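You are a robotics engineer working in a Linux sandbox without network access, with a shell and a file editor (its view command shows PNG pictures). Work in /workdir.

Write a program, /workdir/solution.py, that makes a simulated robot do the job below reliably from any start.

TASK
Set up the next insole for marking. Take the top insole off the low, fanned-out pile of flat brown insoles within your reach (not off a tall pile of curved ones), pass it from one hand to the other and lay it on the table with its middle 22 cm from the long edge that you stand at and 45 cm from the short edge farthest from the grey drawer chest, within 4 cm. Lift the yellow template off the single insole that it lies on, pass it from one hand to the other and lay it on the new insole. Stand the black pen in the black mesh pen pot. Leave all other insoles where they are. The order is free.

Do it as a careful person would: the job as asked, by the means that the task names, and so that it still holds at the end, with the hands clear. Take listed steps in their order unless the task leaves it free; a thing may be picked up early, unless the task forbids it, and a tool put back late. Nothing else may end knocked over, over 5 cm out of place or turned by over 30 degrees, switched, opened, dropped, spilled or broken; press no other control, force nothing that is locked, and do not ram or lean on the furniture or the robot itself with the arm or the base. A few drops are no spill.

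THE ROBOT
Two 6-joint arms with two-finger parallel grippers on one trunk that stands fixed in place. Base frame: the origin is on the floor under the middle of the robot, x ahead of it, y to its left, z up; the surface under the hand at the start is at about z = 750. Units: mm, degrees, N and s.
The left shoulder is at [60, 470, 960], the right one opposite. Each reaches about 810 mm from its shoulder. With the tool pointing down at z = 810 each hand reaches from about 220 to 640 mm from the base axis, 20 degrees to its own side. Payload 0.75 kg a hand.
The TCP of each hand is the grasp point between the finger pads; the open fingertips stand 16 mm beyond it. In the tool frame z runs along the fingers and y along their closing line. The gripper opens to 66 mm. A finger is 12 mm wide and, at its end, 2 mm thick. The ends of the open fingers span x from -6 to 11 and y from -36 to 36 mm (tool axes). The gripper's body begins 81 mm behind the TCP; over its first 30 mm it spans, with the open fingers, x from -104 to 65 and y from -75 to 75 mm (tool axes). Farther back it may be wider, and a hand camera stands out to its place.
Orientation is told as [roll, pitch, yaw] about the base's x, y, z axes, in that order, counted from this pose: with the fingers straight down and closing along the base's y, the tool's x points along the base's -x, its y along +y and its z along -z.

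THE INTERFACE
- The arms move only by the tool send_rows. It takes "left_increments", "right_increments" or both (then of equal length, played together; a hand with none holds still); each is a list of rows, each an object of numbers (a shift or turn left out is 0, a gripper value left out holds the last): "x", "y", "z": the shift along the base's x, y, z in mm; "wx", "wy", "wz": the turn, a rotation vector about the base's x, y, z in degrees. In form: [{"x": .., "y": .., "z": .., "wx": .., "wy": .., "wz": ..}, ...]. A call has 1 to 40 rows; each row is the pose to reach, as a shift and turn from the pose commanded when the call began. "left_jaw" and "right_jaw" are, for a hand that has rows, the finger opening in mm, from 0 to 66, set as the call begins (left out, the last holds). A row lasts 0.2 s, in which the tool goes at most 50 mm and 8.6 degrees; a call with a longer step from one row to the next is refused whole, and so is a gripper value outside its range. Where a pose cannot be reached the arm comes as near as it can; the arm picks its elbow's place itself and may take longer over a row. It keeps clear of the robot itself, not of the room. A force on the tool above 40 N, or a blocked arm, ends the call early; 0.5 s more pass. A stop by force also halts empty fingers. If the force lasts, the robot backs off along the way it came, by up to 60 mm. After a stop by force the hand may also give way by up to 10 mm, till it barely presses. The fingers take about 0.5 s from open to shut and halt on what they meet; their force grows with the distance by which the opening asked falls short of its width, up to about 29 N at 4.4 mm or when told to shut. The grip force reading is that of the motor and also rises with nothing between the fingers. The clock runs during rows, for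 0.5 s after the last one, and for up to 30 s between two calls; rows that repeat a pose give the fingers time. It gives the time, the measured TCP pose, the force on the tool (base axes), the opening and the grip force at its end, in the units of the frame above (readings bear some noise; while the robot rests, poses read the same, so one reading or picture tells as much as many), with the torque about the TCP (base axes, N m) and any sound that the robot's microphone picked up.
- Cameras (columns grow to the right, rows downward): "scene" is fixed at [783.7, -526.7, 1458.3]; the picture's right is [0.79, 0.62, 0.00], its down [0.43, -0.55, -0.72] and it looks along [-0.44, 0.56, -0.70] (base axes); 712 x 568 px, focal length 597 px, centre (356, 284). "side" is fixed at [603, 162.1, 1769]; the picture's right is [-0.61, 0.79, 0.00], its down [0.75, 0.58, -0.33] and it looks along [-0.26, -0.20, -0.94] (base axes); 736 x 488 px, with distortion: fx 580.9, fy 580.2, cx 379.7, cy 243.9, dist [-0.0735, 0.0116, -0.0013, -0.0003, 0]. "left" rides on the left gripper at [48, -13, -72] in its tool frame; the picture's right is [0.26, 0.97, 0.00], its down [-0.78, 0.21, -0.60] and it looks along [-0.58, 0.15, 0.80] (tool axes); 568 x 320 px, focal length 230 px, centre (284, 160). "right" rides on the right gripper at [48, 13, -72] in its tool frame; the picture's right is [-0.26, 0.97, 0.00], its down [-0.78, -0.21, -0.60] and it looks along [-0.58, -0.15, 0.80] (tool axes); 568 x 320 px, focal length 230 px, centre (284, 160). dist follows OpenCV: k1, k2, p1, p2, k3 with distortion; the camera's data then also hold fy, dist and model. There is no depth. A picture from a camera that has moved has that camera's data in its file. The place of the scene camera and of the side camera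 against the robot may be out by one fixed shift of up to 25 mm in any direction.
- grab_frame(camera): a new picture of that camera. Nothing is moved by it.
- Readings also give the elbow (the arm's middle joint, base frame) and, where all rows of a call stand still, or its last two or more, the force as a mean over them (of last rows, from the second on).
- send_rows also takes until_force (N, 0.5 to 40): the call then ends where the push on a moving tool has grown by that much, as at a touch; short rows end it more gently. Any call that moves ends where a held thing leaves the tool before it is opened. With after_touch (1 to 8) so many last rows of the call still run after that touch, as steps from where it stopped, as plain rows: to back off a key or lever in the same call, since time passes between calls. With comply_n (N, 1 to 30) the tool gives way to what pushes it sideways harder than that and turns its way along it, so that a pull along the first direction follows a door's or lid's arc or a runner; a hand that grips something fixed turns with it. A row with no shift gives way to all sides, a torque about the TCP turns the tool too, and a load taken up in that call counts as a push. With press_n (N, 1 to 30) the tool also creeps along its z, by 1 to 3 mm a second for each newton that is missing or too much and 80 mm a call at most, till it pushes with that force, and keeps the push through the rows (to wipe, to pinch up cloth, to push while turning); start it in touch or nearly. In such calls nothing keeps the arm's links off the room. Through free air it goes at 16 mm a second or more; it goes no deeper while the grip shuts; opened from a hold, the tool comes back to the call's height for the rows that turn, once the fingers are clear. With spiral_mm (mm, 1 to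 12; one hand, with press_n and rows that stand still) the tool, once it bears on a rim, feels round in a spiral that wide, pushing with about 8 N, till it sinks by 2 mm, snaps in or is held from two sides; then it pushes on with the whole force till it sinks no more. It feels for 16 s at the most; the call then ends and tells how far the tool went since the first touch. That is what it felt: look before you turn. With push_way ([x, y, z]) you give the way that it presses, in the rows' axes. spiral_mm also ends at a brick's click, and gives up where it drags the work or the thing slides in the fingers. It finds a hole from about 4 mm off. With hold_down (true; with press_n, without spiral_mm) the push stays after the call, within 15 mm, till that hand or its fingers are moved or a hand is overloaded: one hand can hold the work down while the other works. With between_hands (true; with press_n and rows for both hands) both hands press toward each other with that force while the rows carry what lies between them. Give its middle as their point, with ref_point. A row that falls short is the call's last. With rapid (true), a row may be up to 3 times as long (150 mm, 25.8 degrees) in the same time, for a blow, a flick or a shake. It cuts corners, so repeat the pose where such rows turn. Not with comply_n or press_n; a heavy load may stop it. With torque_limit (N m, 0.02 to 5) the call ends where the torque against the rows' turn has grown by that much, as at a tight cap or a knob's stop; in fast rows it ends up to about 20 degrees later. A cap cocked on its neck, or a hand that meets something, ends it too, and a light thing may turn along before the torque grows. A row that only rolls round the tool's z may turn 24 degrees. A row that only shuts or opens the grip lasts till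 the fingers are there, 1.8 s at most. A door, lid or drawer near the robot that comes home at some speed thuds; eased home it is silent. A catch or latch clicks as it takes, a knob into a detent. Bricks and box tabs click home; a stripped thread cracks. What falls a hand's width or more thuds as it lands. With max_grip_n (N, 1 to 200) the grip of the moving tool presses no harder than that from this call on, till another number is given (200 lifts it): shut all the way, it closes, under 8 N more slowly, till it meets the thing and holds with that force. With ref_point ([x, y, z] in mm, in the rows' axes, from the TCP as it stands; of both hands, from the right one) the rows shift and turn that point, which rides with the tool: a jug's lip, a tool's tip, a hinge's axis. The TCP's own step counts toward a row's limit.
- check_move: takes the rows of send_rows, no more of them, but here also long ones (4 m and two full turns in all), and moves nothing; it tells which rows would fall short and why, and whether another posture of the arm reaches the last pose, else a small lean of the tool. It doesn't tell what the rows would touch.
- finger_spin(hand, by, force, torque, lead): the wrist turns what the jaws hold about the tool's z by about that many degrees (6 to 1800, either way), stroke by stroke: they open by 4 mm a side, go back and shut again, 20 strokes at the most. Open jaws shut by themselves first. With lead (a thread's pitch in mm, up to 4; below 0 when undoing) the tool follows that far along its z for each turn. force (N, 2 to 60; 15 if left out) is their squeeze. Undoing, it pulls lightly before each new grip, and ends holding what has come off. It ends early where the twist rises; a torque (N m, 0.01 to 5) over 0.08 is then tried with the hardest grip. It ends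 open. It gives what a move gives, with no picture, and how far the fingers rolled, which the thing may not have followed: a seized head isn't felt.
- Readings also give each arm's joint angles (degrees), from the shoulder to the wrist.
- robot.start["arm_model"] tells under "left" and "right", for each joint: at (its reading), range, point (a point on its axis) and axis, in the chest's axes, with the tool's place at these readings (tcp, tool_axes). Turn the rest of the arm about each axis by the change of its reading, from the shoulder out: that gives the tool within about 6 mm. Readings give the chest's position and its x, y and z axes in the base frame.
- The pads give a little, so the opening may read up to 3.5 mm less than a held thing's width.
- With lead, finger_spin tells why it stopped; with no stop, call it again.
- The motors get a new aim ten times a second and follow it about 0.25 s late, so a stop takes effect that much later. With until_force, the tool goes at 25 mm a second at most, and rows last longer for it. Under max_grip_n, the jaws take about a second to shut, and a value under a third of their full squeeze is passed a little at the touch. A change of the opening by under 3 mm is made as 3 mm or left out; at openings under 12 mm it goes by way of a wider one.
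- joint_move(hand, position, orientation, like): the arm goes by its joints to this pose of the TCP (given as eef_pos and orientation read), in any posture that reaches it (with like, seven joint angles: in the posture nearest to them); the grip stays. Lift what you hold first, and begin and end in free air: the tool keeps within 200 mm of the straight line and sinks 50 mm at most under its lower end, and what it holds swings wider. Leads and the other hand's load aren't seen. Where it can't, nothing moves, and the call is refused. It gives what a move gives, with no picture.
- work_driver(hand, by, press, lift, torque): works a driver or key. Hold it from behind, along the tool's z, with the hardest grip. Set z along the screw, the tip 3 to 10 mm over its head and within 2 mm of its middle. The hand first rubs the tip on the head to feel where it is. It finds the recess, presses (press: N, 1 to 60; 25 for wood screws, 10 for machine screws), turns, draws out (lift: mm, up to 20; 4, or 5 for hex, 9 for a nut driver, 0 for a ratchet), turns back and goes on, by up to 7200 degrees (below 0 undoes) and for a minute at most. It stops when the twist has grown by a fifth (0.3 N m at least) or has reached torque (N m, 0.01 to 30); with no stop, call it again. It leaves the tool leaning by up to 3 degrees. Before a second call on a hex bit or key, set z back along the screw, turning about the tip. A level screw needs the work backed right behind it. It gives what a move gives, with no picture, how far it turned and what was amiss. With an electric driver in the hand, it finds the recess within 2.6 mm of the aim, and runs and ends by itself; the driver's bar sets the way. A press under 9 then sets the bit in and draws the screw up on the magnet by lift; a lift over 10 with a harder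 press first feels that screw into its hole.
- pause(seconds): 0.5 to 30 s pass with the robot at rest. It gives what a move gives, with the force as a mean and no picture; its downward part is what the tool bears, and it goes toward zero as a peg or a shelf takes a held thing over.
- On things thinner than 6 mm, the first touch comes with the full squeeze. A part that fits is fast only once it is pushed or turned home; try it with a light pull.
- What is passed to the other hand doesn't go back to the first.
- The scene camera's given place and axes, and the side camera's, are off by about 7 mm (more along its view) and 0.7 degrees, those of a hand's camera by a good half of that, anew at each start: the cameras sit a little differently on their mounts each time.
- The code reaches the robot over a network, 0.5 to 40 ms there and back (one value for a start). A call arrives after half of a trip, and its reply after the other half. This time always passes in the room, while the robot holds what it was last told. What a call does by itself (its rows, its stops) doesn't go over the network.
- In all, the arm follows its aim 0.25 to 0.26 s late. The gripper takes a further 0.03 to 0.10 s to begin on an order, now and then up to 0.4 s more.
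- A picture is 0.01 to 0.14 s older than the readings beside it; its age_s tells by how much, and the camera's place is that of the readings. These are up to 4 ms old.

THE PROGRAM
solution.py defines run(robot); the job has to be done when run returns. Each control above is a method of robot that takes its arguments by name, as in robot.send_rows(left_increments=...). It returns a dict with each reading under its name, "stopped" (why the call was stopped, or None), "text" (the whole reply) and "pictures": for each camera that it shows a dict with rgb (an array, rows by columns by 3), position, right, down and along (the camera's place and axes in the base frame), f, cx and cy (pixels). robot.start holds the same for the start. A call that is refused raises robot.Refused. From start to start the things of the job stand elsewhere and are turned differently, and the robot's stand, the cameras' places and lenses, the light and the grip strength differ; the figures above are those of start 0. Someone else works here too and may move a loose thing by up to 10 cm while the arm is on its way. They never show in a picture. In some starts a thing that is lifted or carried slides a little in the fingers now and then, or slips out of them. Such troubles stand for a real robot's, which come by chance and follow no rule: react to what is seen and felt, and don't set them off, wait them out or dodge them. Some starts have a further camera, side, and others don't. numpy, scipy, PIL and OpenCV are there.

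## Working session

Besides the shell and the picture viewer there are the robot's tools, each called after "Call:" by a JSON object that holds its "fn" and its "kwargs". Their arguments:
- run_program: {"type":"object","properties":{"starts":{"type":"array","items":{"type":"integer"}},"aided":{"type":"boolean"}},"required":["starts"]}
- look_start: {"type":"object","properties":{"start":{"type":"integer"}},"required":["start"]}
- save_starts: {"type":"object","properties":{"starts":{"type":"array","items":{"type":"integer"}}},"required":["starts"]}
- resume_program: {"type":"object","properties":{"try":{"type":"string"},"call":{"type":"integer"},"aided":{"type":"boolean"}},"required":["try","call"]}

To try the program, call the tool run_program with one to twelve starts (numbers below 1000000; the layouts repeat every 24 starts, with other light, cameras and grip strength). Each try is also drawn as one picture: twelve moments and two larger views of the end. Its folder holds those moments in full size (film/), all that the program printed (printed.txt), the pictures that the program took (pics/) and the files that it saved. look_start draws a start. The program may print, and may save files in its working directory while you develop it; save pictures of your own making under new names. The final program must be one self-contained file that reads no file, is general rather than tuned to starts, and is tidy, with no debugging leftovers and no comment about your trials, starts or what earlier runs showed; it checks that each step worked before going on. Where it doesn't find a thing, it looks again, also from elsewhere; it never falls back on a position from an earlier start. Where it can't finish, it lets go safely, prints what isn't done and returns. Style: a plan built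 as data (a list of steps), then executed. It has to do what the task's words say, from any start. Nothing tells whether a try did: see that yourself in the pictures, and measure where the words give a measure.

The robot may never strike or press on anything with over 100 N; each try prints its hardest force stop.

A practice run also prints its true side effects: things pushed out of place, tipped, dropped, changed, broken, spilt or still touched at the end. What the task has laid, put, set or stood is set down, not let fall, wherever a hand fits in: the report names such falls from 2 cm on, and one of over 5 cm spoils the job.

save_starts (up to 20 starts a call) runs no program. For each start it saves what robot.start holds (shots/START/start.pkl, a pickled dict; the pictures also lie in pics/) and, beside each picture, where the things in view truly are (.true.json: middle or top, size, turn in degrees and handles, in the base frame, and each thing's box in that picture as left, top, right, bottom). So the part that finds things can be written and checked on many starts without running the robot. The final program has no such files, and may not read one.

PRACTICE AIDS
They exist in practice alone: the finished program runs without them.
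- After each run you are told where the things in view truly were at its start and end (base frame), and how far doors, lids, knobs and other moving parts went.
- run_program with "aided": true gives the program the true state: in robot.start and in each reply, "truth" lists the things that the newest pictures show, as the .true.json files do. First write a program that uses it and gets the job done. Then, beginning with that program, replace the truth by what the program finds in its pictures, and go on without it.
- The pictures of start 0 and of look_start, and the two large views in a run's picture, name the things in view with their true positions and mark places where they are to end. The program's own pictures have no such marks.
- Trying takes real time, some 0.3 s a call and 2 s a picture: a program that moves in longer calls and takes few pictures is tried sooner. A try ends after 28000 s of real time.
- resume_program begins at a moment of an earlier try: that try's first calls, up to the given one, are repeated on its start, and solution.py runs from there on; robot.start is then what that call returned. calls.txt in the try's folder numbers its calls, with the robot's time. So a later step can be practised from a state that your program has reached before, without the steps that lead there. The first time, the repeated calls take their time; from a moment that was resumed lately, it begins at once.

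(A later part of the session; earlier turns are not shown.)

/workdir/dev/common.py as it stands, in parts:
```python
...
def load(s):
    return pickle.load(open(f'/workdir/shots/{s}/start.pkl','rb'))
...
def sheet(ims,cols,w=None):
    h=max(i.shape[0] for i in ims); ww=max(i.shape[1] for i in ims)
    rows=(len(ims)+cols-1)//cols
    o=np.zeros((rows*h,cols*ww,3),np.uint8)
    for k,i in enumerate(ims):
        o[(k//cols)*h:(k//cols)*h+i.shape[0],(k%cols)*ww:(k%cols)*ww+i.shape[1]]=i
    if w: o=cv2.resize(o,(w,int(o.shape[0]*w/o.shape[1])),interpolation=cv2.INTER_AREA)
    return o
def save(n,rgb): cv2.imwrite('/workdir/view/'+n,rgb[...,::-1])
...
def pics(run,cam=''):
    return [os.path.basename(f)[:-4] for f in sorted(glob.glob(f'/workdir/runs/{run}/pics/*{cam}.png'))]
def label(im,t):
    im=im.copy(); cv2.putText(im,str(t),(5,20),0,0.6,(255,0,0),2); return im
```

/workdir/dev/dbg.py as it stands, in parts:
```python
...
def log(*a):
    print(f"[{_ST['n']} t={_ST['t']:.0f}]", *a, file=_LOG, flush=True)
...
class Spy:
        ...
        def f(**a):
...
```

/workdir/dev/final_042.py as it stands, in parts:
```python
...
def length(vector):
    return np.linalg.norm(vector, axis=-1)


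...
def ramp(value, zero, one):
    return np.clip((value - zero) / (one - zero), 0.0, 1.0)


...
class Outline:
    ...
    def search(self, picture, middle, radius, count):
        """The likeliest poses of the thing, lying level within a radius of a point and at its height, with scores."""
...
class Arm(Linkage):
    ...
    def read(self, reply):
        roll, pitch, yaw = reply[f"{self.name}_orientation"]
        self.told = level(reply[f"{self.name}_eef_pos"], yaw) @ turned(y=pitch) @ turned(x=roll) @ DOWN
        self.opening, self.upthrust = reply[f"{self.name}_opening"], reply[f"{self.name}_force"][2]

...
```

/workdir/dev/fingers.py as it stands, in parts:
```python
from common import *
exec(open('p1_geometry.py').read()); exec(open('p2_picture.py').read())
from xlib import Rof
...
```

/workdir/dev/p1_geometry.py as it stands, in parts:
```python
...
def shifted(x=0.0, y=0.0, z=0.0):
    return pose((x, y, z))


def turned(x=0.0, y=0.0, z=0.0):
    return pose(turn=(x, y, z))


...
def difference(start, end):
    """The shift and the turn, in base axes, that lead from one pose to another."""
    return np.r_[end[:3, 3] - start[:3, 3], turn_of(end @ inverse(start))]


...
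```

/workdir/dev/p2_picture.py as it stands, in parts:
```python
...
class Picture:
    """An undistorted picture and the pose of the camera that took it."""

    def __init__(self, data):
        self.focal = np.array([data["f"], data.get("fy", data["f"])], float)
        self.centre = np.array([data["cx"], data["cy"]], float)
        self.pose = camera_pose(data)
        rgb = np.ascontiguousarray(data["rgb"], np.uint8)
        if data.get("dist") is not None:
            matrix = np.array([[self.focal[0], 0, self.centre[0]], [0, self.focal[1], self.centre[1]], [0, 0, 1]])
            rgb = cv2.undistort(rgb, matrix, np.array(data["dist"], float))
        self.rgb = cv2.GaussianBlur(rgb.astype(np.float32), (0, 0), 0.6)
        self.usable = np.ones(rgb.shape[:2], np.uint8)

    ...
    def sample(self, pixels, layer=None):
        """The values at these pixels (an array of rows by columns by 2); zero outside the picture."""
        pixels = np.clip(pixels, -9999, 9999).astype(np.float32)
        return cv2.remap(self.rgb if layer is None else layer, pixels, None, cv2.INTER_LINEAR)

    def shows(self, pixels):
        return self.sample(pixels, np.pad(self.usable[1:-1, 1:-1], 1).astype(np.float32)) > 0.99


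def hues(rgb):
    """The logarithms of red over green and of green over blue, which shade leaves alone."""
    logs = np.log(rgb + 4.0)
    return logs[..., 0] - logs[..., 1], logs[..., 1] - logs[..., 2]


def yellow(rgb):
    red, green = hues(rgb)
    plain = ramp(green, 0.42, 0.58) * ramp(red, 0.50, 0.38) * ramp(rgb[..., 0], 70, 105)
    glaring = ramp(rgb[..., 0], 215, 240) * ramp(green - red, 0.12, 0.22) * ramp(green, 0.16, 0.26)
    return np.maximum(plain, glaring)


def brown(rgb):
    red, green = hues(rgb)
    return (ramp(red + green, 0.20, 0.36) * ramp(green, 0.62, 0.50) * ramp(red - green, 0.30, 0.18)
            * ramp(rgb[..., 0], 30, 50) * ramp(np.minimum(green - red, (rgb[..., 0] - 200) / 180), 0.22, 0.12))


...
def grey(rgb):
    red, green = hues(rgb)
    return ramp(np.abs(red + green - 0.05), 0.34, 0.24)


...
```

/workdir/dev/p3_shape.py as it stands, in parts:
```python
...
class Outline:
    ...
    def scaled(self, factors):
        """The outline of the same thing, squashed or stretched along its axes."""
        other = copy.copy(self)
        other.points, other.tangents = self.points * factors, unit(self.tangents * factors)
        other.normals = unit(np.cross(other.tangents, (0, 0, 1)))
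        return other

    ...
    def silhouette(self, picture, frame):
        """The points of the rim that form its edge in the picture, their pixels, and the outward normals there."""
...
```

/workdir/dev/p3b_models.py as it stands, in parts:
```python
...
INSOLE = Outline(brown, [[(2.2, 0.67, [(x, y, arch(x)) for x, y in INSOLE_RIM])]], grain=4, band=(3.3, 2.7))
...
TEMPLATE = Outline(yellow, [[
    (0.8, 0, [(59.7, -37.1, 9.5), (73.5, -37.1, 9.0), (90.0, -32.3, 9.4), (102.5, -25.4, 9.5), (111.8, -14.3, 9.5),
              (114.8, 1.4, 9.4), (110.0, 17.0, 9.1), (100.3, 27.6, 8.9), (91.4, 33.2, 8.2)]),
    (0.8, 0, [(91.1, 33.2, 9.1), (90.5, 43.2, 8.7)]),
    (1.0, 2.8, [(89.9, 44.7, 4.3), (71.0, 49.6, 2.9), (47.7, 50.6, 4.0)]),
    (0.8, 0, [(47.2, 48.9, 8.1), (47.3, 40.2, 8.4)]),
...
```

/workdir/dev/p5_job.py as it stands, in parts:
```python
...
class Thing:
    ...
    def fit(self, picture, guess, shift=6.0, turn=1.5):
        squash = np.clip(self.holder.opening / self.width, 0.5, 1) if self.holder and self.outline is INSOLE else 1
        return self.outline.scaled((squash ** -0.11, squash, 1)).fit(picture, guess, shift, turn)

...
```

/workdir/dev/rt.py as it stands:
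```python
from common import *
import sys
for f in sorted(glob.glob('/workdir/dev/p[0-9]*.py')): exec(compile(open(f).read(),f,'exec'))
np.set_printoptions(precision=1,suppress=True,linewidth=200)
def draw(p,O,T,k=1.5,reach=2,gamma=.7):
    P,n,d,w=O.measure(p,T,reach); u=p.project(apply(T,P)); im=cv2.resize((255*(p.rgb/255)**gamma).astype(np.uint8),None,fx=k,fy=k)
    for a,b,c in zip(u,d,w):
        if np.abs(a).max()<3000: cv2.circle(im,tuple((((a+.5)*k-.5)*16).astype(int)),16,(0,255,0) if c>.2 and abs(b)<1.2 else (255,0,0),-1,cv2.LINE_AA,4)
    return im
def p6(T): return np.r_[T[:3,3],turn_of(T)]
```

```bash
cd /workdir/dev && cat > y1.py <<'EOF'
from rt import *
F,M,PICS=pickle.load(open('/workdir/runs/043_start2411/fits.pkl','rb'))
ims=[]
for n in (79,93,146,162,217,229):
    name,num,raw,P,us,g,T,q,pts=[f for f in F if f[1]==n][0]; p=Picture(raw); p.pose=P; p.usable=us
    O=INSOLE.scaled(np.ptp(pts,axis=0)/np.ptp(INSOLE.points,axis=0))
    best=None
    for a in (0,5,-5,10,-10,15):
        h=g@shifted(-95); gg=h@turned(y=a)@shifted(95)
        T2,q2=O.fit(p,gg,12,3)
        print(n,a,np.round(difference(g,T2),1),round(q2,2))
        if best is None or q2>best[1]: best=T2,q2
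    im=draw(p,O,best[0],2)[::-1,::-1][250:640,300:800]
    ims.append(label(np.ascontiguousarray(im),str(n)))
    if n==79:
        b=brown(p.rgb); b=np.uint8(np.dstack([b]*3)*255); b=cv2.resize(b,None,fx=2,fy=2)[::-1,::-1][250:640,300:800]; keep=np.ascontiguousarray(b)
save('z.png',sheet(ims[:5]+[keep],3))
EOF
python3 y1.py
```

```text
79 0 [ 3.4  2.4  0.   2.4 -4.3 -2.4] 0.45
79 5 [  0.5   3.  -12.8   0.2   3.6  -2.2] 0.48
79 -5 [ 4.4  2.6 -0.3  2.6 -4.3 -2.4] 0.44
79 10 [ -6.7  -0.3 -14.1   1.4   6.   -3.4] 0.51
79 -10 [ 3.8  3.8  8.8  3.8 -8.8 -1.5] 0.44
79 15 [ -3.4   0.2 -23.1  -1.4   9.3  -3.2] 0.44
93 0 [ 1.3  1.4 -3.4  2.6 -1.5 -2.7] 0.41
93 5 [-17.3  -4.3  -6.7   1.5   4.1  -4.7] 0.58
93 -5 [ 4.5  1.5  7.2  3.9 -7.6 -2.7] 0.39
93 10 [ -2.3  -0.5 -17.7   1.4   7.5  -3.9] 0.47
93 -10 [ 6.5  1.7  7.7  3.1 -7.9 -3.1] 0.38
93 15 [ -1.8  -1.1 -22.8  -3.4   6.4  -3.4] 0.49
146 0 [ 5.3  1.8 -5.7  2.6 -1.7 -2.4] 0.44
146 5 [ -2.9   0.7 -10.9   1.3   3.6  -2.5] 0.51
146 -5 [ 3.7  0.6  4.3  3.2 -5.8 -2.6] 0.44
146 10 [-16.   -4.3  -9.4  -2.    6.2  -4.4] 0.55
146 -10 [ 4.5  0.3  6.7  2.9 -7.5 -2.9] 0.4
146 15 [ -0.4  -1.5 -23.8  -3.    7.   -3.5] 0.51
162 0 [ 3.4  1.7 -2.3  2.3 -1.7 -2.3] 0.4
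162 5 [-14.8  -4.1  -6.2   0.2   3.   -4.2] 0.49
162 -5 [ 3.9  1.   8.4  3.4 -6.8 -2.5] 0.42
162 10 [ -3.5  -1.  -15.6   1.2   7.8  -3.7] 0.48
162 -10 [ 4.3  0.9  8.5  3.1 -7.1 -2.6] 0.41
162 15 [  5.9   0.  -25.9  -4.4   6.7  -3. ] 0.53
217 0 [-0.7  0.2 -3.7  1.  -0.5 -2.9] 0.42
217 5 [ -3.5   0.3 -12.9  -0.    4.2  -2.9] 0.53
217 -5 [ 4.6  2.6 11.5  4.3 -9.3 -2. ] 0.4
217 10 [-10.2  -3.  -13.    0.7   7.4  -4.5] 0.52
217 -10 [ 1.5  0.7 14.5  3.9 -9.2 -2.6] 0.39
217 15 [ -2.1  -1.7 -22.7  -2.5   8.2  -3.7] 0.49
229 0 [ 4.5 -0.2 -6.   0.6  0.3 -3.4] 0.39
229 5 [ -2.3  -1.4 -11.1   0.2   4.2  -3.1] 0.56
229 -5 [ 4.4  0.3  7.6  3.4 -6.4 -2.3] 0.39
229 10 [ -7.3  -4.2 -14.2   1.6   9.   -4.7] 0.5
229 -10 [ 8.1  0.4  7.2  3.1 -7.8 -2.8] 0.41
229 15 [ -0.9  -3.7 -22.5  -3.9   8.3  -3.8] 0.53
```

View /workdir/view/z.png

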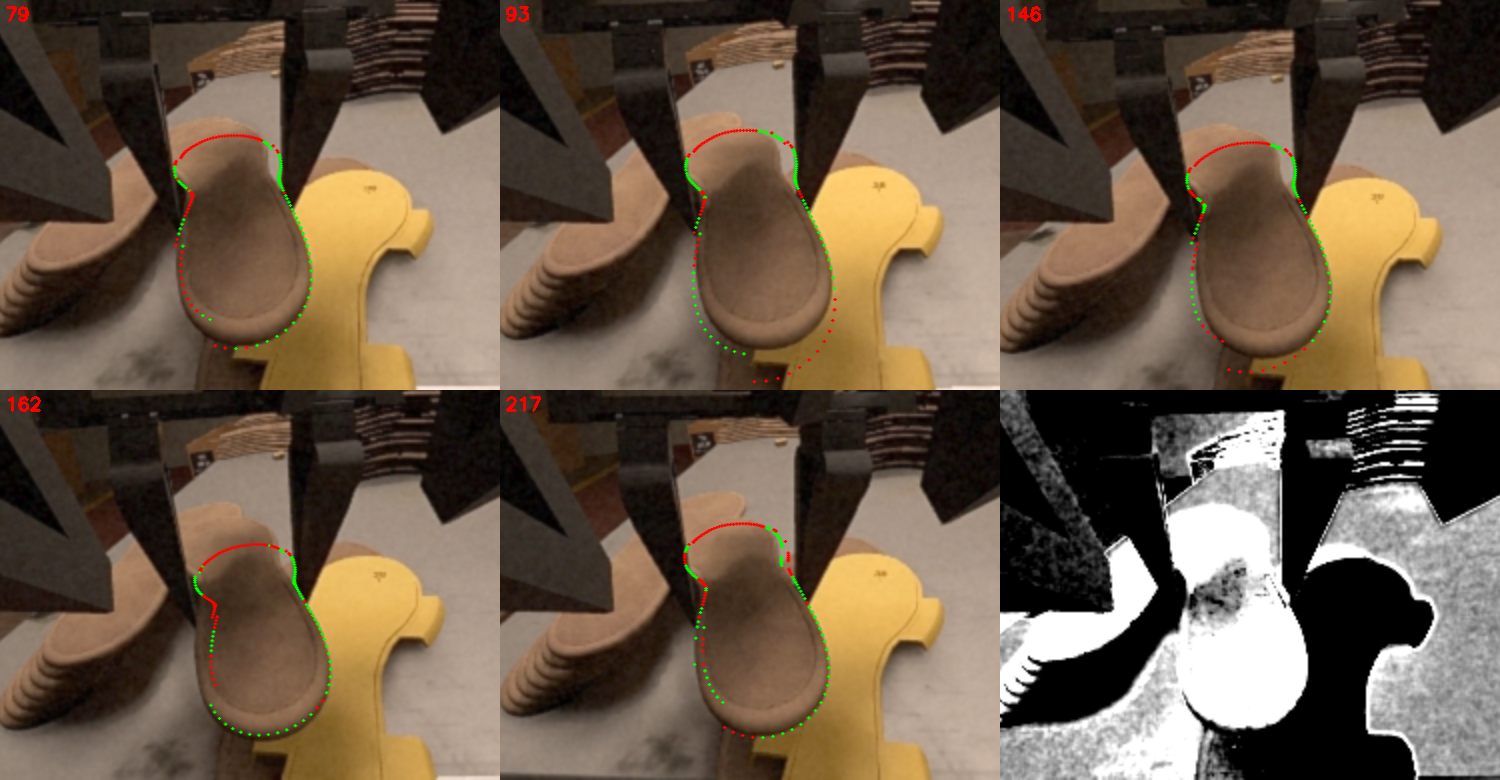

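```bash
cd /workdir && ls shots | wc -l; ls shots | sort -n | tr '\n' ' '; echo; ls runs | grep -c .; ls -d runs/*/fits.pkl | wc -l; du -sh runs; cat dev/common.py; sed -n 1,102p dev/p1_geometry.py
```

```text
40
0 1 2 3 4 5 6 7 8 9 10 11 12 13 14 15 16 17 18 19 20 21 22 23 24 25 26 27 28 29 30 31 32 33 34 35 36 37 38 39 
215
171
12G	runs
import pickle,json,numpy as np,cv2,glob,os
def load(s):
    return pickle.load(open(f'/workdir/shots/{s}/start.pkl','rb'))
def truth(s):
    seen={}
    for f in sorted(glob.glob(f'/workdir/shots/{s}/pics/*.true.json')):
        for t in json.load(open(f))['things']:
            k=(t['name'],tuple(t.get('centre',t.get('top'))))
            seen.setdefault(k,t)
    return list(seen.values())
def sheet(ims,cols,w=None):
    h=max(i.shape[0] for i in ims); ww=max(i.shape[1] for i in ims)
    rows=(len(ims)+cols-1)//cols
    o=np.zeros((rows*h,cols*ww,3),np.uint8)
    for k,i in enumerate(ims):
        o[(k//cols)*h:(k//cols)*h+i.shape[0],(k%cols)*ww:(k%cols)*ww+i.shape[1]]=i
    if w: o=cv2.resize(o,(w,int(o.shape[0]*w/o.shape[1])),interpolation=cv2.INTER_AREA)
    return o
def save(n,rgb): cv2.imwrite('/workdir/view/'+n,rgb[...,::-1])
def proj(p,X):
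    X=np.asarray(X,float)-p['position']
    x=X@p['right']/(X@p['along']); y=X@p['down']/(X@p['along'])
    if 'dist' in p:
        k1,k2,p1,p2,k3=p['dist']; r2=x*x+y*y; g=1+k1*r2+k2*r2*r2+k3*r2**3
        x,y=x*g+2*p1*x*y+p2*(r2+2*x*x), y*g+p1*(r2+2*y*y)+2*p2*x*y
    return np.stack([p['f']*x+p['cx'],p.get('fy',p['f'])*y+p['cy']],-1)
def ortho(p,x0,x1,y0,y1,z,res=1.0):
    # picture: up = +x, left = +y
    xs=np.arange(x1,x0,-res); ys=np.arange(y1,y0,-res)
    X,Y=np.meshgrid(xs,ys,indexing='ij')
    uv=proj(p,np.stack([X,Y,np.full_like(X,z)],-1)).astype(np.float32)
    return cv2.remap(p['rgb'],uv[...,0],uv[...,1],cv2.INTER_CUBIC)
def pic(run,name):
    b=f'/workdir/runs/{run}/pics/{name}'
    p={k:(np.array(v) if isinstance(v,list) else v) for k,v in json.load(open(b+'.json')).items()}
    p['rgb']=cv2.imread(b+'.png')[...,::-1].copy(); return p
def pics(run,cam=''):
    return [os.path.basename(f)[:-4] for f in sorted(glob.glob(f'/workdir/runs/{run}/pics/*{cam}.png'))]
def label(im,t):
    im=im.copy(); cv2.putText(im,str(t),(5,20),0,0.6,(255,0,0),2); return im
"""Sets up the next insole for marking.

Things are found by fitting their outlines to the pictures: roughly in the fixed cameras, then exactly in the camera
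of the hand that is to take them. The left hand picks up the insole and the template and passes each to the right
hand, which lays them on the marking place; the right hand also stands the pen in its pot. The plan is at the end.

Lengths are in mm and angles in degrees. A pose is a 4 x 4 matrix, in the base frame unless said otherwise.
"""
import contextlib
import copy
import itertools
from collections import Counter, namedtuple
from dataclasses import dataclass

import cv2
import numpy as np
from scipy import ndimage
from scipy.interpolate import CubicSpline
from scipy.spatial.transform import Rotation


# ---------------------------------------------------------------- poses

def pose(shift=(0, 0, 0), turn=(0, 0, 0)):
    """The pose with this position and this rotation vector."""
    result = np.eye(4)
    result[:3, :3] = cv2.Rodrigues(np.radians(np.asarray(turn, float)))[0]
    result[:3, 3] = shift
    return result


def shifted(x=0.0, y=0.0, z=0.0):
    return pose((x, y, z))


def turned(x=0.0, y=0.0, z=0.0):
    return pose(turn=(x, y, z))


def inverse(frame):
    result = np.eye(4)
    result[:3, :3] = frame[:3, :3].T
    result[:3, 3] = -frame[:3, :3].T @ frame[:3, 3]
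    return result


def apply(frame, points):
    return np.asarray(points, float) @ frame[:3, :3].T + frame[:3, 3]


def turn_of(frame):
    return np.degrees(Rotation.from_matrix(frame[:3, :3]).as_rotvec())


def difference(start, end):
    """The shift and the turn, in base axes, that lead from one pose to another."""
    return np.r_[end[:3, 3] - start[:3, 3], turn_of(end @ inverse(start))]


def moved(frame, step):
    """The pose after a shift and a turn about its own origin, both in base axes."""
    result = pose(turn=step[3:]) @ frame
    result[:3, 3] = frame[:3, 3] + step[:3]
    return result


def heading(frame):
    return np.degrees(np.arctan2(frame[1, 0], frame[0, 0]))


def level(position, yaw):
    return pose(position, (0, 0, yaw))


def levelled(frame):
    return level(frame[:3, 3], heading(frame))


def raised(frame, height):
    return shifted(z=height) @ frame


def apart(one, other):
    """The distance between two poses as seen from above."""
    return length(one[:2, 3] - other[:2, 3])


def wrapped(angle):
    return (angle + 180.0) % 360.0 - 180.0


def length(vector):
    return np.linalg.norm(vector, axis=-1)


def unit(vector):
    return vector / (length(vector)[..., None] + 1e-12)


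def ramp(value, zero, one):
    return np.clip((value - zero) / (one - zero), 0.0, 1.0)
```

```bash
cd /workdir && ls runs/042_start2411 runs/042_start2411/pics | head -40; ls runs | tr '\n' ' ' | cut -c1-3000; cat > dev/y2.py <<'EOF'
from rt import *
ims=[]
for s in (0,5,11,14,19,22):
    st=load(s)
    for c in ('left','right','scene'):
        ims.append(label(cv2.resize(st['pictures'][c]['rgb'],(400,225),interpolation=cv2.INTER_AREA),f'{s} {c}'))
save('z.png',sheet([ims[i] for i in range(18)],3)[:900])
EOF
cd dev; python3 y2.py
```

```text
runs/042_start2411:
calls.txt
film
film.png
pics
printed.txt
solution.py

runs/042_start2411/pics:
000_left.json
000_left.png
000_right.json
000_right.png
000_scene.json
000_scene.png
000_side.json
000_side.png
004_side.json
004_side.png
005_scene.json
005_scene.png
007_right.json
007_right.png
010_side.json
010_side.png
011_scene.json
011_scene.png
014_right.json
014_right.png
016_right.json
016_right.png
018_right.json
018_right.png
021_right.json
021_right.png
034_right.json
034_right.png
037_right.json
037_right.png
054_right.json
003_start6 004_start2 005_start1 005_start16 005_start19 005_start7 006_start2 007_start1 007_start2 008_start1 009_start1 010_start13 010_start2 011_start13 012_start2 012_start22 013_start2 013_start22 014_start2 015_start16 015_start2 015_start7 016_start0 016_start3 017_start10 017_start11 017_start4 017_start5 017_start8 017_start9 018_start10 018_start4 018_start5 018_start9 019_start30 019_start36 019_start37 019_start38 019_start42 019_start43 019_start44 019_start45 020_start12 020_start14 020_start15 020_start17 020_start18 020_start20 020_start21 020_start23 020_start24 020_start25 020_start26 020_start27 021_start12 021_start17 021_start20 022_start17 023_start12 023_start17 023_start18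 023_start20 023_start26 023_start28 024_start0 024_start1 024_start2 024_start3 024_start4 024_start5 024_start6 024_start7 024_start8 024_start9 025_start0 025_start1 025_start2 025_start3 025_start4 025_start5 025_start6 025_start7 025_start9 026_start1 026_start10 026_start11 026_start12 026_start2 026_start3 026_start4 026_start6 026_start7 027_start1 027_start11 027_start13 027_start14 027_start2 027_start3 027_start6 027_start7 028_start13 028_start14 028_start15 028_start16 028_start19 028_start22 029_start101 029_start102 029_start103 029_start104 029_start105 029_start106 029_start107 029_start108 029_start109 029_start110 029_start111 029_start112 030_start113 030_start114 030_start115 030_start116 030_start117 030_start118 030_start119 030_start120 030_start121 030_start122 030_start123 030_start124 031_start1200 031_start1202 031_start1204 031_start1206 031_start1208 031_start1210 031_start1212 031_start1214 031_start1216 031_start1218 031_start1220 031_start1222 032_start1222 033_start0 033_start1 033_start2 033_start3 033_start4 033_start5 034_start112 034_start1222 034_start124 035_start113 035_start1222 035_start14 035_start4 036_start1201 036_start1203 036_start1205 036_start1207 036_start1209 036_start1211 036_start1213 036_start1215 036_start1217 036_start1219 036_start1221 036_start1223 037_start1205 037_start1207 037_start1209 037_start1213 037_start1219 037_start1223 038_start1205 038_start1213 038_start1219 038_start1223 039_start1205 039_start1209 039_start1213 039_start1219 039_start1223 040_start2400 040_start2402 040_start2404 040_start2406 040_start2408 040_start2410 040_start2412 040_start2414 040_start2416 040_start2418 040_start2420 040_start2422 041_start0 041_start1 041_start2 041_start3 041_start4 041_start5 042_start2401 042_start2403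 042_start2405 042_start2407 042_start2409 042_start2411 042_start2413 042_start2415 042_start2417 042_start2419 042_start2421 042_start2423 043_start2409 043_start2411 
```

View /workdir/view/z.png

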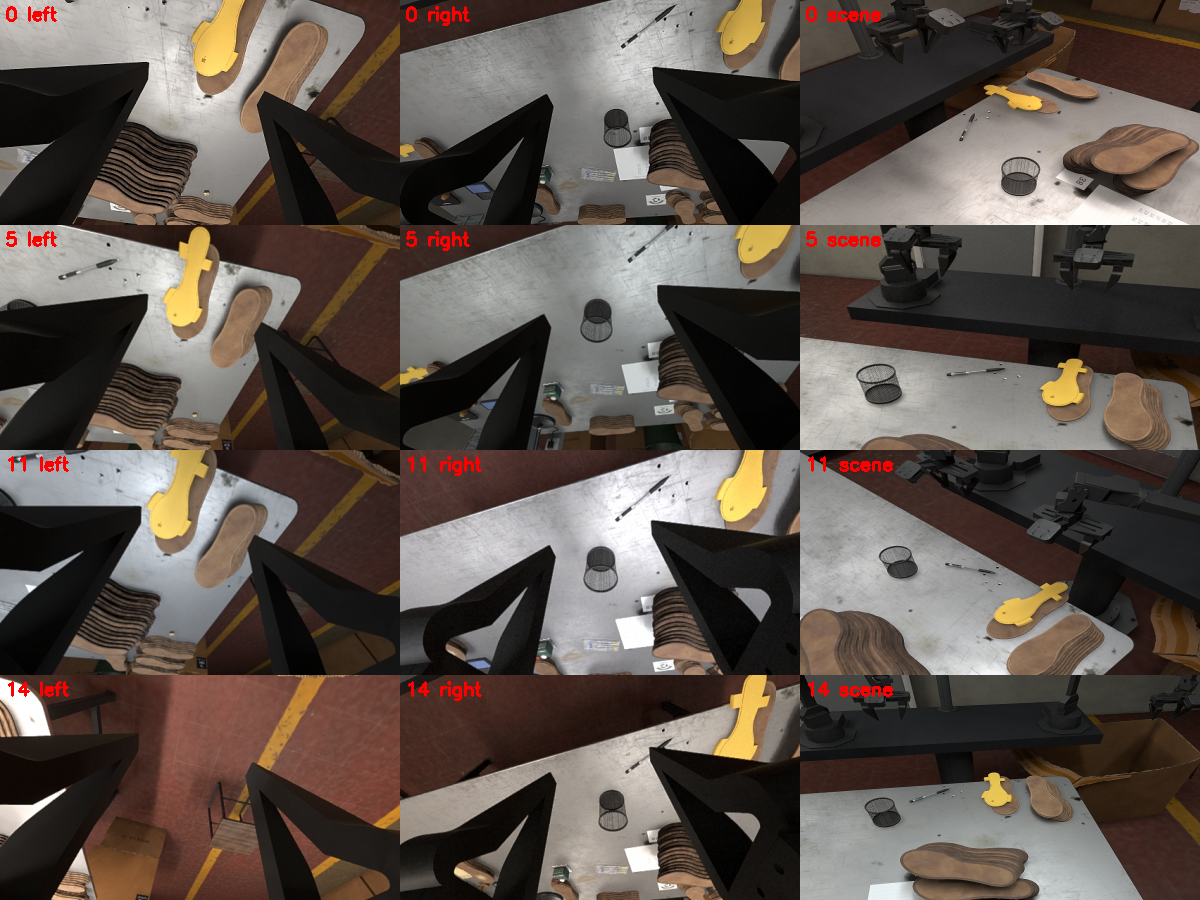

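```bash
cd /workdir/dev && cat > y3.py <<'EOF'
from rt import *
from multiprocessing import Pool
def est(rgb):
    rgb=cv2.GaussianBlur(rgb.astype(np.float32),(0,0),0.6)[::4,::4]
    r,g=hues(rgb)
    m=(rgb[...,2]>70)&(rgb.max(-1)<240)&(np.abs(r+g-0.05)<0.36)
    if m.sum()<10: return 0,0,0
    return np.median(r[m]),np.median(g[m]),m.mean()
def one(run):
    out={}
    for n in pics(run):
        out.setdefault(n.split('_')[1],[]).append(est(cv2.imread(f'/workdir/runs/{run}/pics/{n}.png')[...,::-1]))
    return run,{k:np.array(v) for k,v in out.items()}
runs=[os.path.basename(r) for p in ('029','030','031','036','040','042') for r in sorted(glob.glob(f'/workdir/runs/{p}_*'))]
with Pool(8) as P: R=P.map(one,runs)
pickle.dump(R,open('cast.pkl','wb'))
rows=[]
for run,o in R:
    for c in ('left','right','scene','side'):
        if c in o:
            v=o[c]; s=v[:,0]+v[:,1]
            rows.append((np.median(s),run,c,np.median(v[:,0]),np.median(v[:,1]),s.std(),s.min(),s.max(),v[0,0]+v[0,1],v[0,2],v[:,2].min(),len(v)))
rows.sort()
for r in rows[:6]+rows[len(rows)//2-2:len(rows)//2+2]+rows[-16:]: print("%.3f %s %-5s r %.3f g %.3f sd %.3f min %.3f max %.3f start %.3f (%.2f) minshare %.2f n %d"%r)
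a=np.array([(r[0],r[3],r[4],r[3]-r[4]) for r in rows]); print(np.round(a.mean(0)*100,1),np.round(a.std(0)*100,1), np.round(np.percentile(a,[0,5,50,95,100],axis=0)*100))
EOF
nproc; python3 y3.py
```

```text
2
-0.090 029_start101 left  r -0.019 g -0.071 sd 0.002 min -0.094 max -0.086 start -0.094 (0.39) minshare 0.26 n 19
-0.084 030_start116 right r -0.050 g -0.034 sd 0.007 min -0.090 max -0.070 start -0.086 (0.47) minshare 0.34 n 26
-0.081 029_start103 side  r -0.042 g -0.040 sd 0.000 min -0.082 max -0.080 start -0.082 (0.44) minshare 0.42 n 6
-0.076 029_start104 scene r -0.030 g -0.046 sd 0.000 min -0.076 max -0.075 start -0.076 (0.42) minshare 0.41 n 7
-0.066 031_start1204 scene r -0.032 g -0.034 sd 0.000 min -0.066 max -0.066 start -0.066 (0.33) minshare 0.33 n 7
-0.057 036_start1217 scene r -0.009 g -0.048 sd 0.000 min -0.057 max -0.056 start -0.057 (0.32) minshare 0.32 n 7
0.053 040_start2414 side  r 0.030 g 0.022 sd 0.000 min 0.053 max 0.053 start 0.053 (0.38) minshare 0.37 n 6
0.053 029_start112 scene r 0.006 g 0.048 sd 0.000 min 0.053 max 0.054 start 0.053 (0.34) minshare 0.32 n 7
0.055 031_start1220 left  r 0.014 g 0.041 sd 0.002 min 0.050 max 0.059 start 0.050 (0.28) minshare 0.17 n 19
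0.055 031_start1208 scene r 0.013 g 0.043 sd 0.000 min 0.055 max 0.056 start 0.056 (0.39) minshare 0.38 n 7
0.166 036_start1221 scene r 0.061 g 0.105 sd 0.000 min 0.165 max 0.167 start 0.165 (0.40) minshare 0.39 n 7
0.175 029_start111 right r 0.077 g 0.097 sd 0.007 min 0.157 max 0.182 start 0.171 (0.31) minshare 0.28 n 28
0.179 040_start2422 side  r 0.089 g 0.089 sd 0.000 min 0.178 max 0.180 start 0.179 (0.43) minshare 0.43 n 6
0.181 031_start1200 scene r 0.081 g 0.100 sd 0.000 min 0.180 max 0.181 start 0.180 (0.34) minshare 0.32 n 7
0.181 030_start120 scene r 0.094 g 0.087 sd 0.000 min 0.181 max 0.182 start 0.182 (0.26) minshare 0.26 n 7
0.186 040_start2422 scene r 0.097 g 0.089 sd 0.000 min 0.186 max 0.187 start 0.186 (0.33) minshare 0.31 n 7
0.201 042_start2421 scene r 0.092 g 0.109 sd 0.000 min 0.200 max 0.201 start 0.201 (0.29) minshare 0.28 n 7
0.204 029_start109 side  r 0.103 g 0.101 sd 0.000 min 0.204 max 0.204 start 0.204 (0.36) minshare 0.35 n 6
0.205 030_start122 left  r 0.103 g 0.102 sd 0.005 min 0.195 max 0.214 start 0.197 (0.30) minshare 0.13 n 21
0.207 042_start2421 left  r 0.099 g 0.108 sd 0.004 min 0.203 max 0.216 start 0.204 (0.24) minshare 0.15 n 19
0.209 040_start2422 right r 0.108 g 0.102 sd 0.008 min 0.184 max 0.214 start 0.208 (0.56) minshare 0.20 n 26
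0.221 036_start1221 side  r 0.103 g 0.118 sd 0.000 min 0.221 max 0.221 start 0.221 (0.31) minshare 0.30 n 6
0.223 036_start1217 side  r -0.009 g 0.232 sd 0.000 min 0.223 max 0.223 start 0.223 (0.40) minshare 0.39 n 6
0.245 030_start122 side  r 0.133 g 0.112 sd 0.000 min 0.244 max 0.245 start 0.244 (0.34) minshare 0.32 n 6
0.248 042_start2421 side  r 0.132 g 0.116 sd 0.000 min 0.247 max 0.249 start 0.247 (0.42) minshare 0.40 n 6
0.295 042_start2411 right r 0.154 g 0.142 sd 0.004 min 0.288 max 0.302 start 0.291 (0.30) minshare 0.24 n 16
[ 6.1  2.6  3.5 -0.9] [6.5 3.4 3.6 2.8] [[ -9.  -6.  -7. -24.]
 [ -4.  -3.  -2.  -5.]
 [  5.   2.   3.  -1.]
 [ 17.   8.  10.   3.]
 [ 30.  15.  23.   7.]]
```

```bash
cd /workdir/dev && cat > y4.py <<'EOF'
from rt import *
from multiprocessing import Pool
def balanced(rgb):
    red, green = hues(rgb)
    pale = rgb[(rgb[..., 2] > 70) & (rgb.max(-1) < 240) & (np.abs(red + green - 0.1) < 0.35)]
    if len(pale) < 0.05 * red.size:
        return rgb
    cast = np.median(pale / pale.mean(1, keepdims=True), axis=0)
    return np.minimum(rgb * cast.max() / cast, 255).astype(np.float32)
def one(run):
    F,M,PICS=pickle.load(open(run+'/fits.pkl','rb')); best={}
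    for f in F:
        if f[0] in('ins','tpl') and f[7]>(0.7 if '2411' not in run else 0.38) and f[7]>best.get((f[0],f[1]),[0]*8)[7]: best[f[0],f[1]]=f
    out={}
    for (name,num),(_,_,raw,P,us,g,T,q,pts) in best.items():
        p=Picture(raw); p.pose=P; p.usable=us; O=INSOLE if name=='ins' else TEMPLATE
        if name=='ins': O=O.scaled(np.ptp(pts,axis=0)/np.ptp(O.points,axis=0))
        _,px,nr=O.silhouette(p,T); u=(px-3*nr)[None]; ok=p.shows(u)[0]; b=balanced(p.rgb)
        out.setdefault(name,[]).append(np.c_[p.sample(u)[0],p.sample(u,b)[0]][ok][::2])
        u=(px+3*nr)[None]; ok=p.shows(u)[0]
        out.setdefault(name+'_out',[]).append(np.c_[p.sample(u)[0],p.sample(u,b)[0]][ok][::2])
    return {k:np.vstack(v) for k,v in out.items()}
runs=[r for p in ('029','030','036','043') for r in sorted(glob.glob(f'/workdir/runs/{p}_*')) if os.path.exists(r+'/fits.pkl')]
with Pool(2) as P: R=P.map(one,runs)
D={k:np.vstack([r[k] for r in R if k in r]) for k in ('ins','tpl','ins_out','tpl_out')}
pickle.dump(D,open('cls.pkl','wb'))
ims=[]
for sl,t in ((slice(0,3),'raw'),(slice(3,6),'balanced')):
    im=np.zeros((560,560,3),np.float32)
    for k,col in (('ins',0),('tpl',1),('ins_out',2)):
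        r,g=hues(D[k][:,sl]); H=np.histogram2d(1.2-g,r+0.2,280,[[0,1.4],[0,1.4]])[0]
        im[...,col]=cv2.resize(np.log1p(H)/np.log1p(H.max()),(560,560),interpolation=cv2.INTER_NEAREST)
        print(t,k,len(r),'r+g',np.round(np.percentile(r+g,[1,5,25,50,75,95,99])*100),'r',np.round(np.percentile(r,[1,5,50,95,99])*100),'g',np.round(np.percentile(g,[1,5,50,95,99])*100))
    im=np.uint8(im**.7*255)
    for v in np.arange(-.2,1.21,.2):
        x=int((v+.2)*400); y=int((1.2-v)*400); cv2.line(im,(x,0),(x,559),(70,70,70)); cv2.line(im,(0,y),(559,y),(70,70,70)); cv2.putText(im,'%.1f'%v,(x+2,555),0,.4,(255,255,255)); cv2.putText(im,'%.1f'%v,(2,y-2),0,.4,(255,255,255))
    ims.append(label(im,t))
save('z.png',sheet(ims,2))
EOF
time python3 y4.py
```

```text
raw ins 33557 r+g [31. 35. 45. 50. 56. 65. 91.] r [14. 17. 24. 30. 36.] g [13. 17. 26. 35. 69.]
raw tpl 24901 r+g [ 42.  64.  87.  97. 105. 119. 133.] r [ 1.  7. 21. 30. 34.] g [ 30.  56.  76.  91. 102.]
raw ins_out 32652 r+g [ -8.  -3.   6.  13.  45.  71. 110.] r [-3. -1.  6. 31. 48.] g [-6. -2.  7. 36. 83.]
balanced ins 33557 r+g [31. 38. 40. 42. 45. 53. 86.] r [11. 17. 20. 24. 28.] g [15. 19. 22. 29. 67.]
balanced tpl 24901 r+g [ 40.  58.  82.  91.  98. 109. 125.] r [-0.  3. 19. 24. 29.] g [27. 52. 73. 86. 98.]
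balanced ins_out 32652 r+g [ -3.  -2.  -0.   2.  42.  64. 101.] r [-1. -1.  1. 25. 44.] g [-2. -1.  1. 31. 80.]
real	0m12.297s
user	0m19.745s
sys	0m2.357s
```

View /workdir/view/z.png

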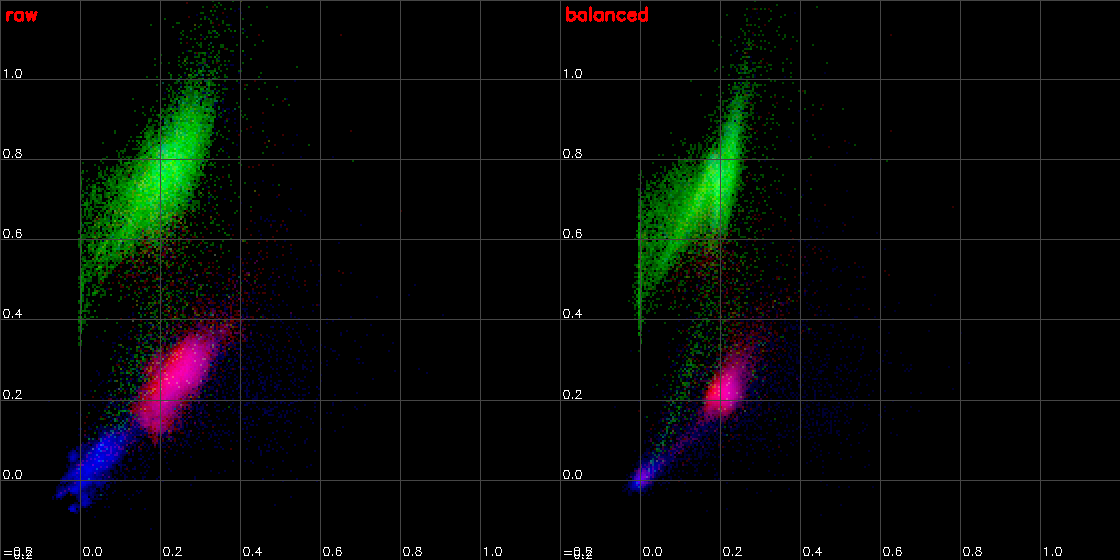

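```bash
cd /workdir/dev && python3 - <<'EOF'
s=open('p2_picture.py').read()
s=s.replace('''    """An undistorted picture and the pose of the camera that took it."""''','''    """A picture without distortion or colour cast, and the pose of the camera that took it."""''')
s=s.replace('''self.rgb = cv2.GaussianBlur(rgb.astype(np.float32), (0, 0), 0.6)''','''self.rgb = balanced(cv2.GaussianBlur(rgb.astype(np.float32), (0, 0), 0.6))''')
s=s.replace('''def yellow(rgb):
    red, green = hues(rgb)
    plain = ramp(green, 0.42, 0.58) * ramp(red, 0.50, 0.38) * ramp(rgb[..., 0], 70, 105)
    glaring = ramp(rgb[..., 0], 215, 240) * ramp(green - red, 0.12, 0.22) * ramp(green, 0.16, 0.26)
''','''def balanced(rgb):
    """The colours, scaled so that the table comes out grey; as they are if too little of it shows."""
    red, green = hues(rgb)
    pale = rgb[(rgb[..., 2] > 70) & (rgb.max(-1) < 240) & (np.abs(red + green - 0.1) < 0.35)]
    if len(pale) < 0.05 * red.size:
        return rgb
    cast = np.median(pale / pale.mean(1, keepdims=True), axis=0)
    return np.minimum(rgb * cast.max() / cast, 255)


def yellow(rgb):
    red, green = hues(rgb)
    plain = ramp(green, 0.39, 0.55) * ramp(red, 0.47, 0.35) * ramp(rgb[..., 0], 70, 105)
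    glaring = ramp(rgb[..., 0], 215, 240) * ramp(green - red, 0.11, 0.21) * ramp(green, 0.13, 0.23)
''')
s=s.replace("ramp(red + green, 0.20, 0.36) * ramp(green, 0.62, 0.50)","ramp(red + green, 0.14, 0.30) * ramp(green, 0.58, 0.46)")
s=s.replace("ramp(np.abs(red + green - 0.05), 0.34, 0.24)","ramp(np.abs(red + green), 0.33, 0.23)")
open('p2_picture.py','w').write(s)
EOF
cat > y5.py <<'EOF'
import rt as new, types, sys, re
from common import *
from multiprocessing import Pool
old=types.ModuleType('old'); sys.modules['old']=old; exec(compile(open('final_042.py').read(),'old','exec'),old.__dict__)
cv2.setNumThreads(1)
def one(run):
    F,M,PICS=pickle.load(open(run+'/fits.pkl','rb')); best={}
    for f in F:
        if f[7]>=best.get((f[0],f[1]),[0]*8)[7]: best[f[0],f[1]]=f
    L=open(run+'/log.txt').read().split('\n'); stage={}; cur=''; first=False
    for l in L:
        m=re.search(r'== (\w+)',l)
        if m and m[1]!='regard': cur=m[1]; first=cur=='hand_over'
        m=re.search(r'fit (\w+) pic (\d+)',l)
        if m and (m[1],int(m[2])) not in stage:
            isr=PICS[int(m[2])]['cam']=='right'
            stage[m[1],int(m[2])]='taker1' if first and isr else cur+'_'+PICS[int(m[2])]['cam'][0]
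            if isr: first=False
    out=[]
    for (name,num),(_,_,raw,P,us,g,T,q,pts) in best.items():
        res=[]
        for m in (old,new):
            p=m.Picture(raw); p.pose=P; p.usable=us; O=getattr(m,{'ins':'INSOLE','tpl':'TEMPLATE'}.get(name) or name.upper())
            if name=='ins': O=O.scaled(np.ptp(pts,axis=0)/np.ptp(O.points,axis=0))
            st=stage[name,num]; a=(12,3) if st=='taker1' or st.startswith(('find','check')) else (6,1.5)
            res.append(O.fit(p,g,*a))
        out.append((os.path.basename(run),name,num,st,res[0][1],res[1][1],new.difference(res[0][0],res[1][0])))
    return out
if __name__=='__main__':
    runs=[r for p in sys.argv[1:] for r in sorted(glob.glob(f'/workdir/runs/{p}_*')) if os.path.exists(r+'/fits.pkl')]
    with Pool(2) as P: R=sum(P.map(one,runs,1),[])
    pickle.dump(R,open('cmp.pkl','wb'))
EOF
cat > y6.py <<'EOF'
from rt import *
R=pickle.load(open('cmp.pkl','rb')); G={}
for r in R: G.setdefault((r[1],r[3]),[]).append(r)
for k,v in sorted(G.items()):
    a=np.array([(r[4],r[5]) for r in v]); d=np.array([r[6] for r in v])
    print(k,len(v),'old',np.round(np.percentile(a[:,0],[0,5,50])*100),'new',np.round(np.percentile(a[:,1],[0,5,50])*100),'shift p50/95/max',np.percentile(length(d[:,:3]),[50,95,100]))
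for r in sorted(R,key=lambda r:r[5]-r[4])[:10]: print(r[:4],'%.2f %.2f'%r[4:6],r[6])
EOF
time python3 y5.py 029 030 031 036 043 && python3 y6.py
```

```text
('corner', 'find_l') 38 old [84. 90. 92.] new [70. 90. 93.] shift p50/95/max [0.  0.1 1.5]
('ins', 'find_l') 43 old [48. 91. 96.] new [48. 89. 96.] shift p50/95/max [0.1 0.8 1.4]
('ins', 'find_r') 78 old [59. 63. 97.] new [60. 62. 95.] shift p50/95/max [0.1 0.7 1.7]
('ins', 'hand_over_l') 46 old [36. 43. 69.] new [34. 41. 72.] shift p50/95/max [ 0.2  2.  11.7]
('ins', 'hand_over_r') 80 old [43. 52. 62.] new [46. 53. 63.] shift p50/95/max [0.1 1.4 4.4]
('ins', 'lay_insole_r') 76 old [17. 26. 54.] new [16. 29. 54.] shift p50/95/max [0.5 5.7 9.6]
('ins', 'lay_template_r') 37 old [27. 53. 67.] new [21. 53. 67.] shift p50/95/max [0.2 1.4 5.2]
('ins', 'take_l') 277 old [87. 90. 94.] new [87. 91. 95.] shift p50/95/max [0.1 0.3 0.5]
('ins', 'take_r') 19 old [85. 87. 89.] new [83. 84. 88.] shift p50/95/max [0.1 0.3 0.3]
('ins', 'taker1') 44 old [39. 41. 74.] new [56. 61. 74.] shift p50/95/max [ 0.2  6.5 11.4]
('pen', 'find_r') 55 old [ 0. 14. 90.] new [ 0. 14. 90.] shift p50/95/max [ 0.2  2.7 13.9]
('pen', 'take_pen_r') 117 old [53. 70. 84.] new [53. 70. 84.] shift p50/95/max [0.1 1.1 2.5]
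('pot', 'find_r') 194 old [11. 70. 82.] new [14. 69. 82.] shift p50/95/max [0.  0.3 4.8]
('pot', 'stand_pen_r') 78 old [20. 53. 74.] new [20. 55. 74.] shift p50/95/max [0.1 1.3 2.1]
('tpl', 'find_l') 38 old [92. 94. 96.] new [91. 94. 96.] shift p50/95/max [0.1 0.7 1.3]
('tpl', 'find_r') 38 old [92. 92. 97.] new [91. 92. 97.] shift p50/95/max [0.1 0.4 0.5]
('tpl', 'hand_over_l') 37 old [30. 36. 73.] new [29. 36. 74.] shift p50/95/max [0.1 1.9 2.6]
('tpl', 'hand_over_r') 74 old [64. 64. 72.] new [63. 65. 71.] shift p50/95/max [0.1 1.4 2.9]
('tpl', 'lay_template_r') 75 old [10. 14. 62.] new [10. 12. 63.] shift p50/95/max [ 0.2  3.4 10. ]
('tpl', 'take_l') 217 old [82. 86. 96.] new [82. 87. 95.] shift p50/95/max [0.  0.1 0.4]
('tpl', 'take_r') 6 old [79. 79. 81.] new [78. 79. 82.] shift p50/95/max [0.2 0.9 1.1]
('tpl', 'taker1') 37 old [64. 66. 69.] new [63. 66. 69.] shift p50/95/max [0.1 0.6 1.1]
('029_start104', 'tpl', 143, 'lay_template_r') 0.59 0.11 [ 2.9 -1.4 -7.8 -1.6  3.2 -0.2]
('030_start116', 'ins', 164, 'find_r') 0.88 0.71 [-0.1 -0.  -0.1  0.4 -0.2  0.1]
('036_start1219', 'corner', 45, 'find_l') 0.84 0.70 [-0.1  1.5  0.4 -0.3  0.5 -0.2]
('043_start2409', 'pen', 11, 'find_r') 0.69 0.58 [  6.3 -12.2   1.9   0.1   0.    0.2]
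('036_start1215', 'ins', 88, 'hand_over_r') 0.61 0.50 [-0.1 -0.3  0.1 -0.  -0.  -0.3]
('029_start107', 'ins', 83, 'hand_over_r') 0.70 0.60 [-0.4  1.8 -0.2 -1.7 -0.7  1.1]
('029_start109', 'ins', 149, 'lay_template_r') 0.27 0.21 [-3.2 -0.7  4.  -0.2 -0.1  0.5]
('036_start1209', 'ins', 91, 'lay_insole_r') 0.42 0.36 [ 2.6  2.9 -1.8  0.7  0.4  1.2]
('036_start1211', 'ins', 168, 'find_r') 0.67 0.62 [ 0.  -0.  -0.2 -0.1 -0.  -0. ]
('036_start1215', 'ins', 170, 'find_r') 0.66 0.61 [ 0.   0.2 -0.8  1.2  0.9  0.1]
real	3m46.256s
user	7m7.949s
sys	0m5.529s
```

```bash
cd /workdir/dev && cat > y7.py <<'EOF'
from rt import *
ims=[]
for a in sys.argv[1:]:
    run,n,name=a.split(':'); F,M,PICS=pickle.load(open(f'/workdir/runs/{run}/fits.pkl','rb')); n=int(n)
    fs=[f for f in F if f[1]==n and f[0]==name]; _,num,raw,P,us,g,T,q,pts=max(fs,key=lambda f:f[7]); p=Picture(raw); p.pose=P; p.usable=us
    O={'ins':INSOLE,'tpl':TEMPLATE}.get(name) or globals()[name.upper()]
    if name=='ins': O=O.scaled(np.ptp(pts,axis=0)/np.ptp(O.points,axis=0))
    T2,q2=O.fit(p,g,12,3); print(a,[round(f[7],2) for f in fs],round(q2,2),[round(O.fit(p,f[5],5,3)[1],2) for f in fs])
    im=draw(p,O,T2,1.15,gamma=1)[::-1,::-1]; ims.append(label(np.ascontiguousarray(im),a))
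    b=O.colour(p.rgb); ims.append(np.ascontiguousarray(cv2.resize(np.uint8(np.dstack([b]*3)*255),None,fx=1.15,fy=1.15)[::-1,::-1]))
save('z.png',sheet(ims,2,1100))
EOF
python3 y7.py 043_start2411:79:ins 029_start104:143:tpl 030_start116:164:ins 036_start1219:45:corner
```

```text
043_start2411:79:ins [np.float64(0.45)] 0.75 [np.float64(0.74)]
029_start104:143:tpl [np.float64(0.58), np.float64(0.58), np.float64(0.4), np.float64(0.38), np.float64(0.22)] 0.59 [np.float64(0.57), np.float64(0.58), np.float64(0.39), np.float64(0.4), np.float64(0.23)]
030_start116:164:ins [np.float64(0.88)] 0.71 [np.float64(0.71)]
036_start1219:45:corner [np.float64(0.81), np.float64(0.81), np.float64(0.84)] 0.7 [np.float64(0.67), np.float64(0.68), np.float64(0.29)]
```

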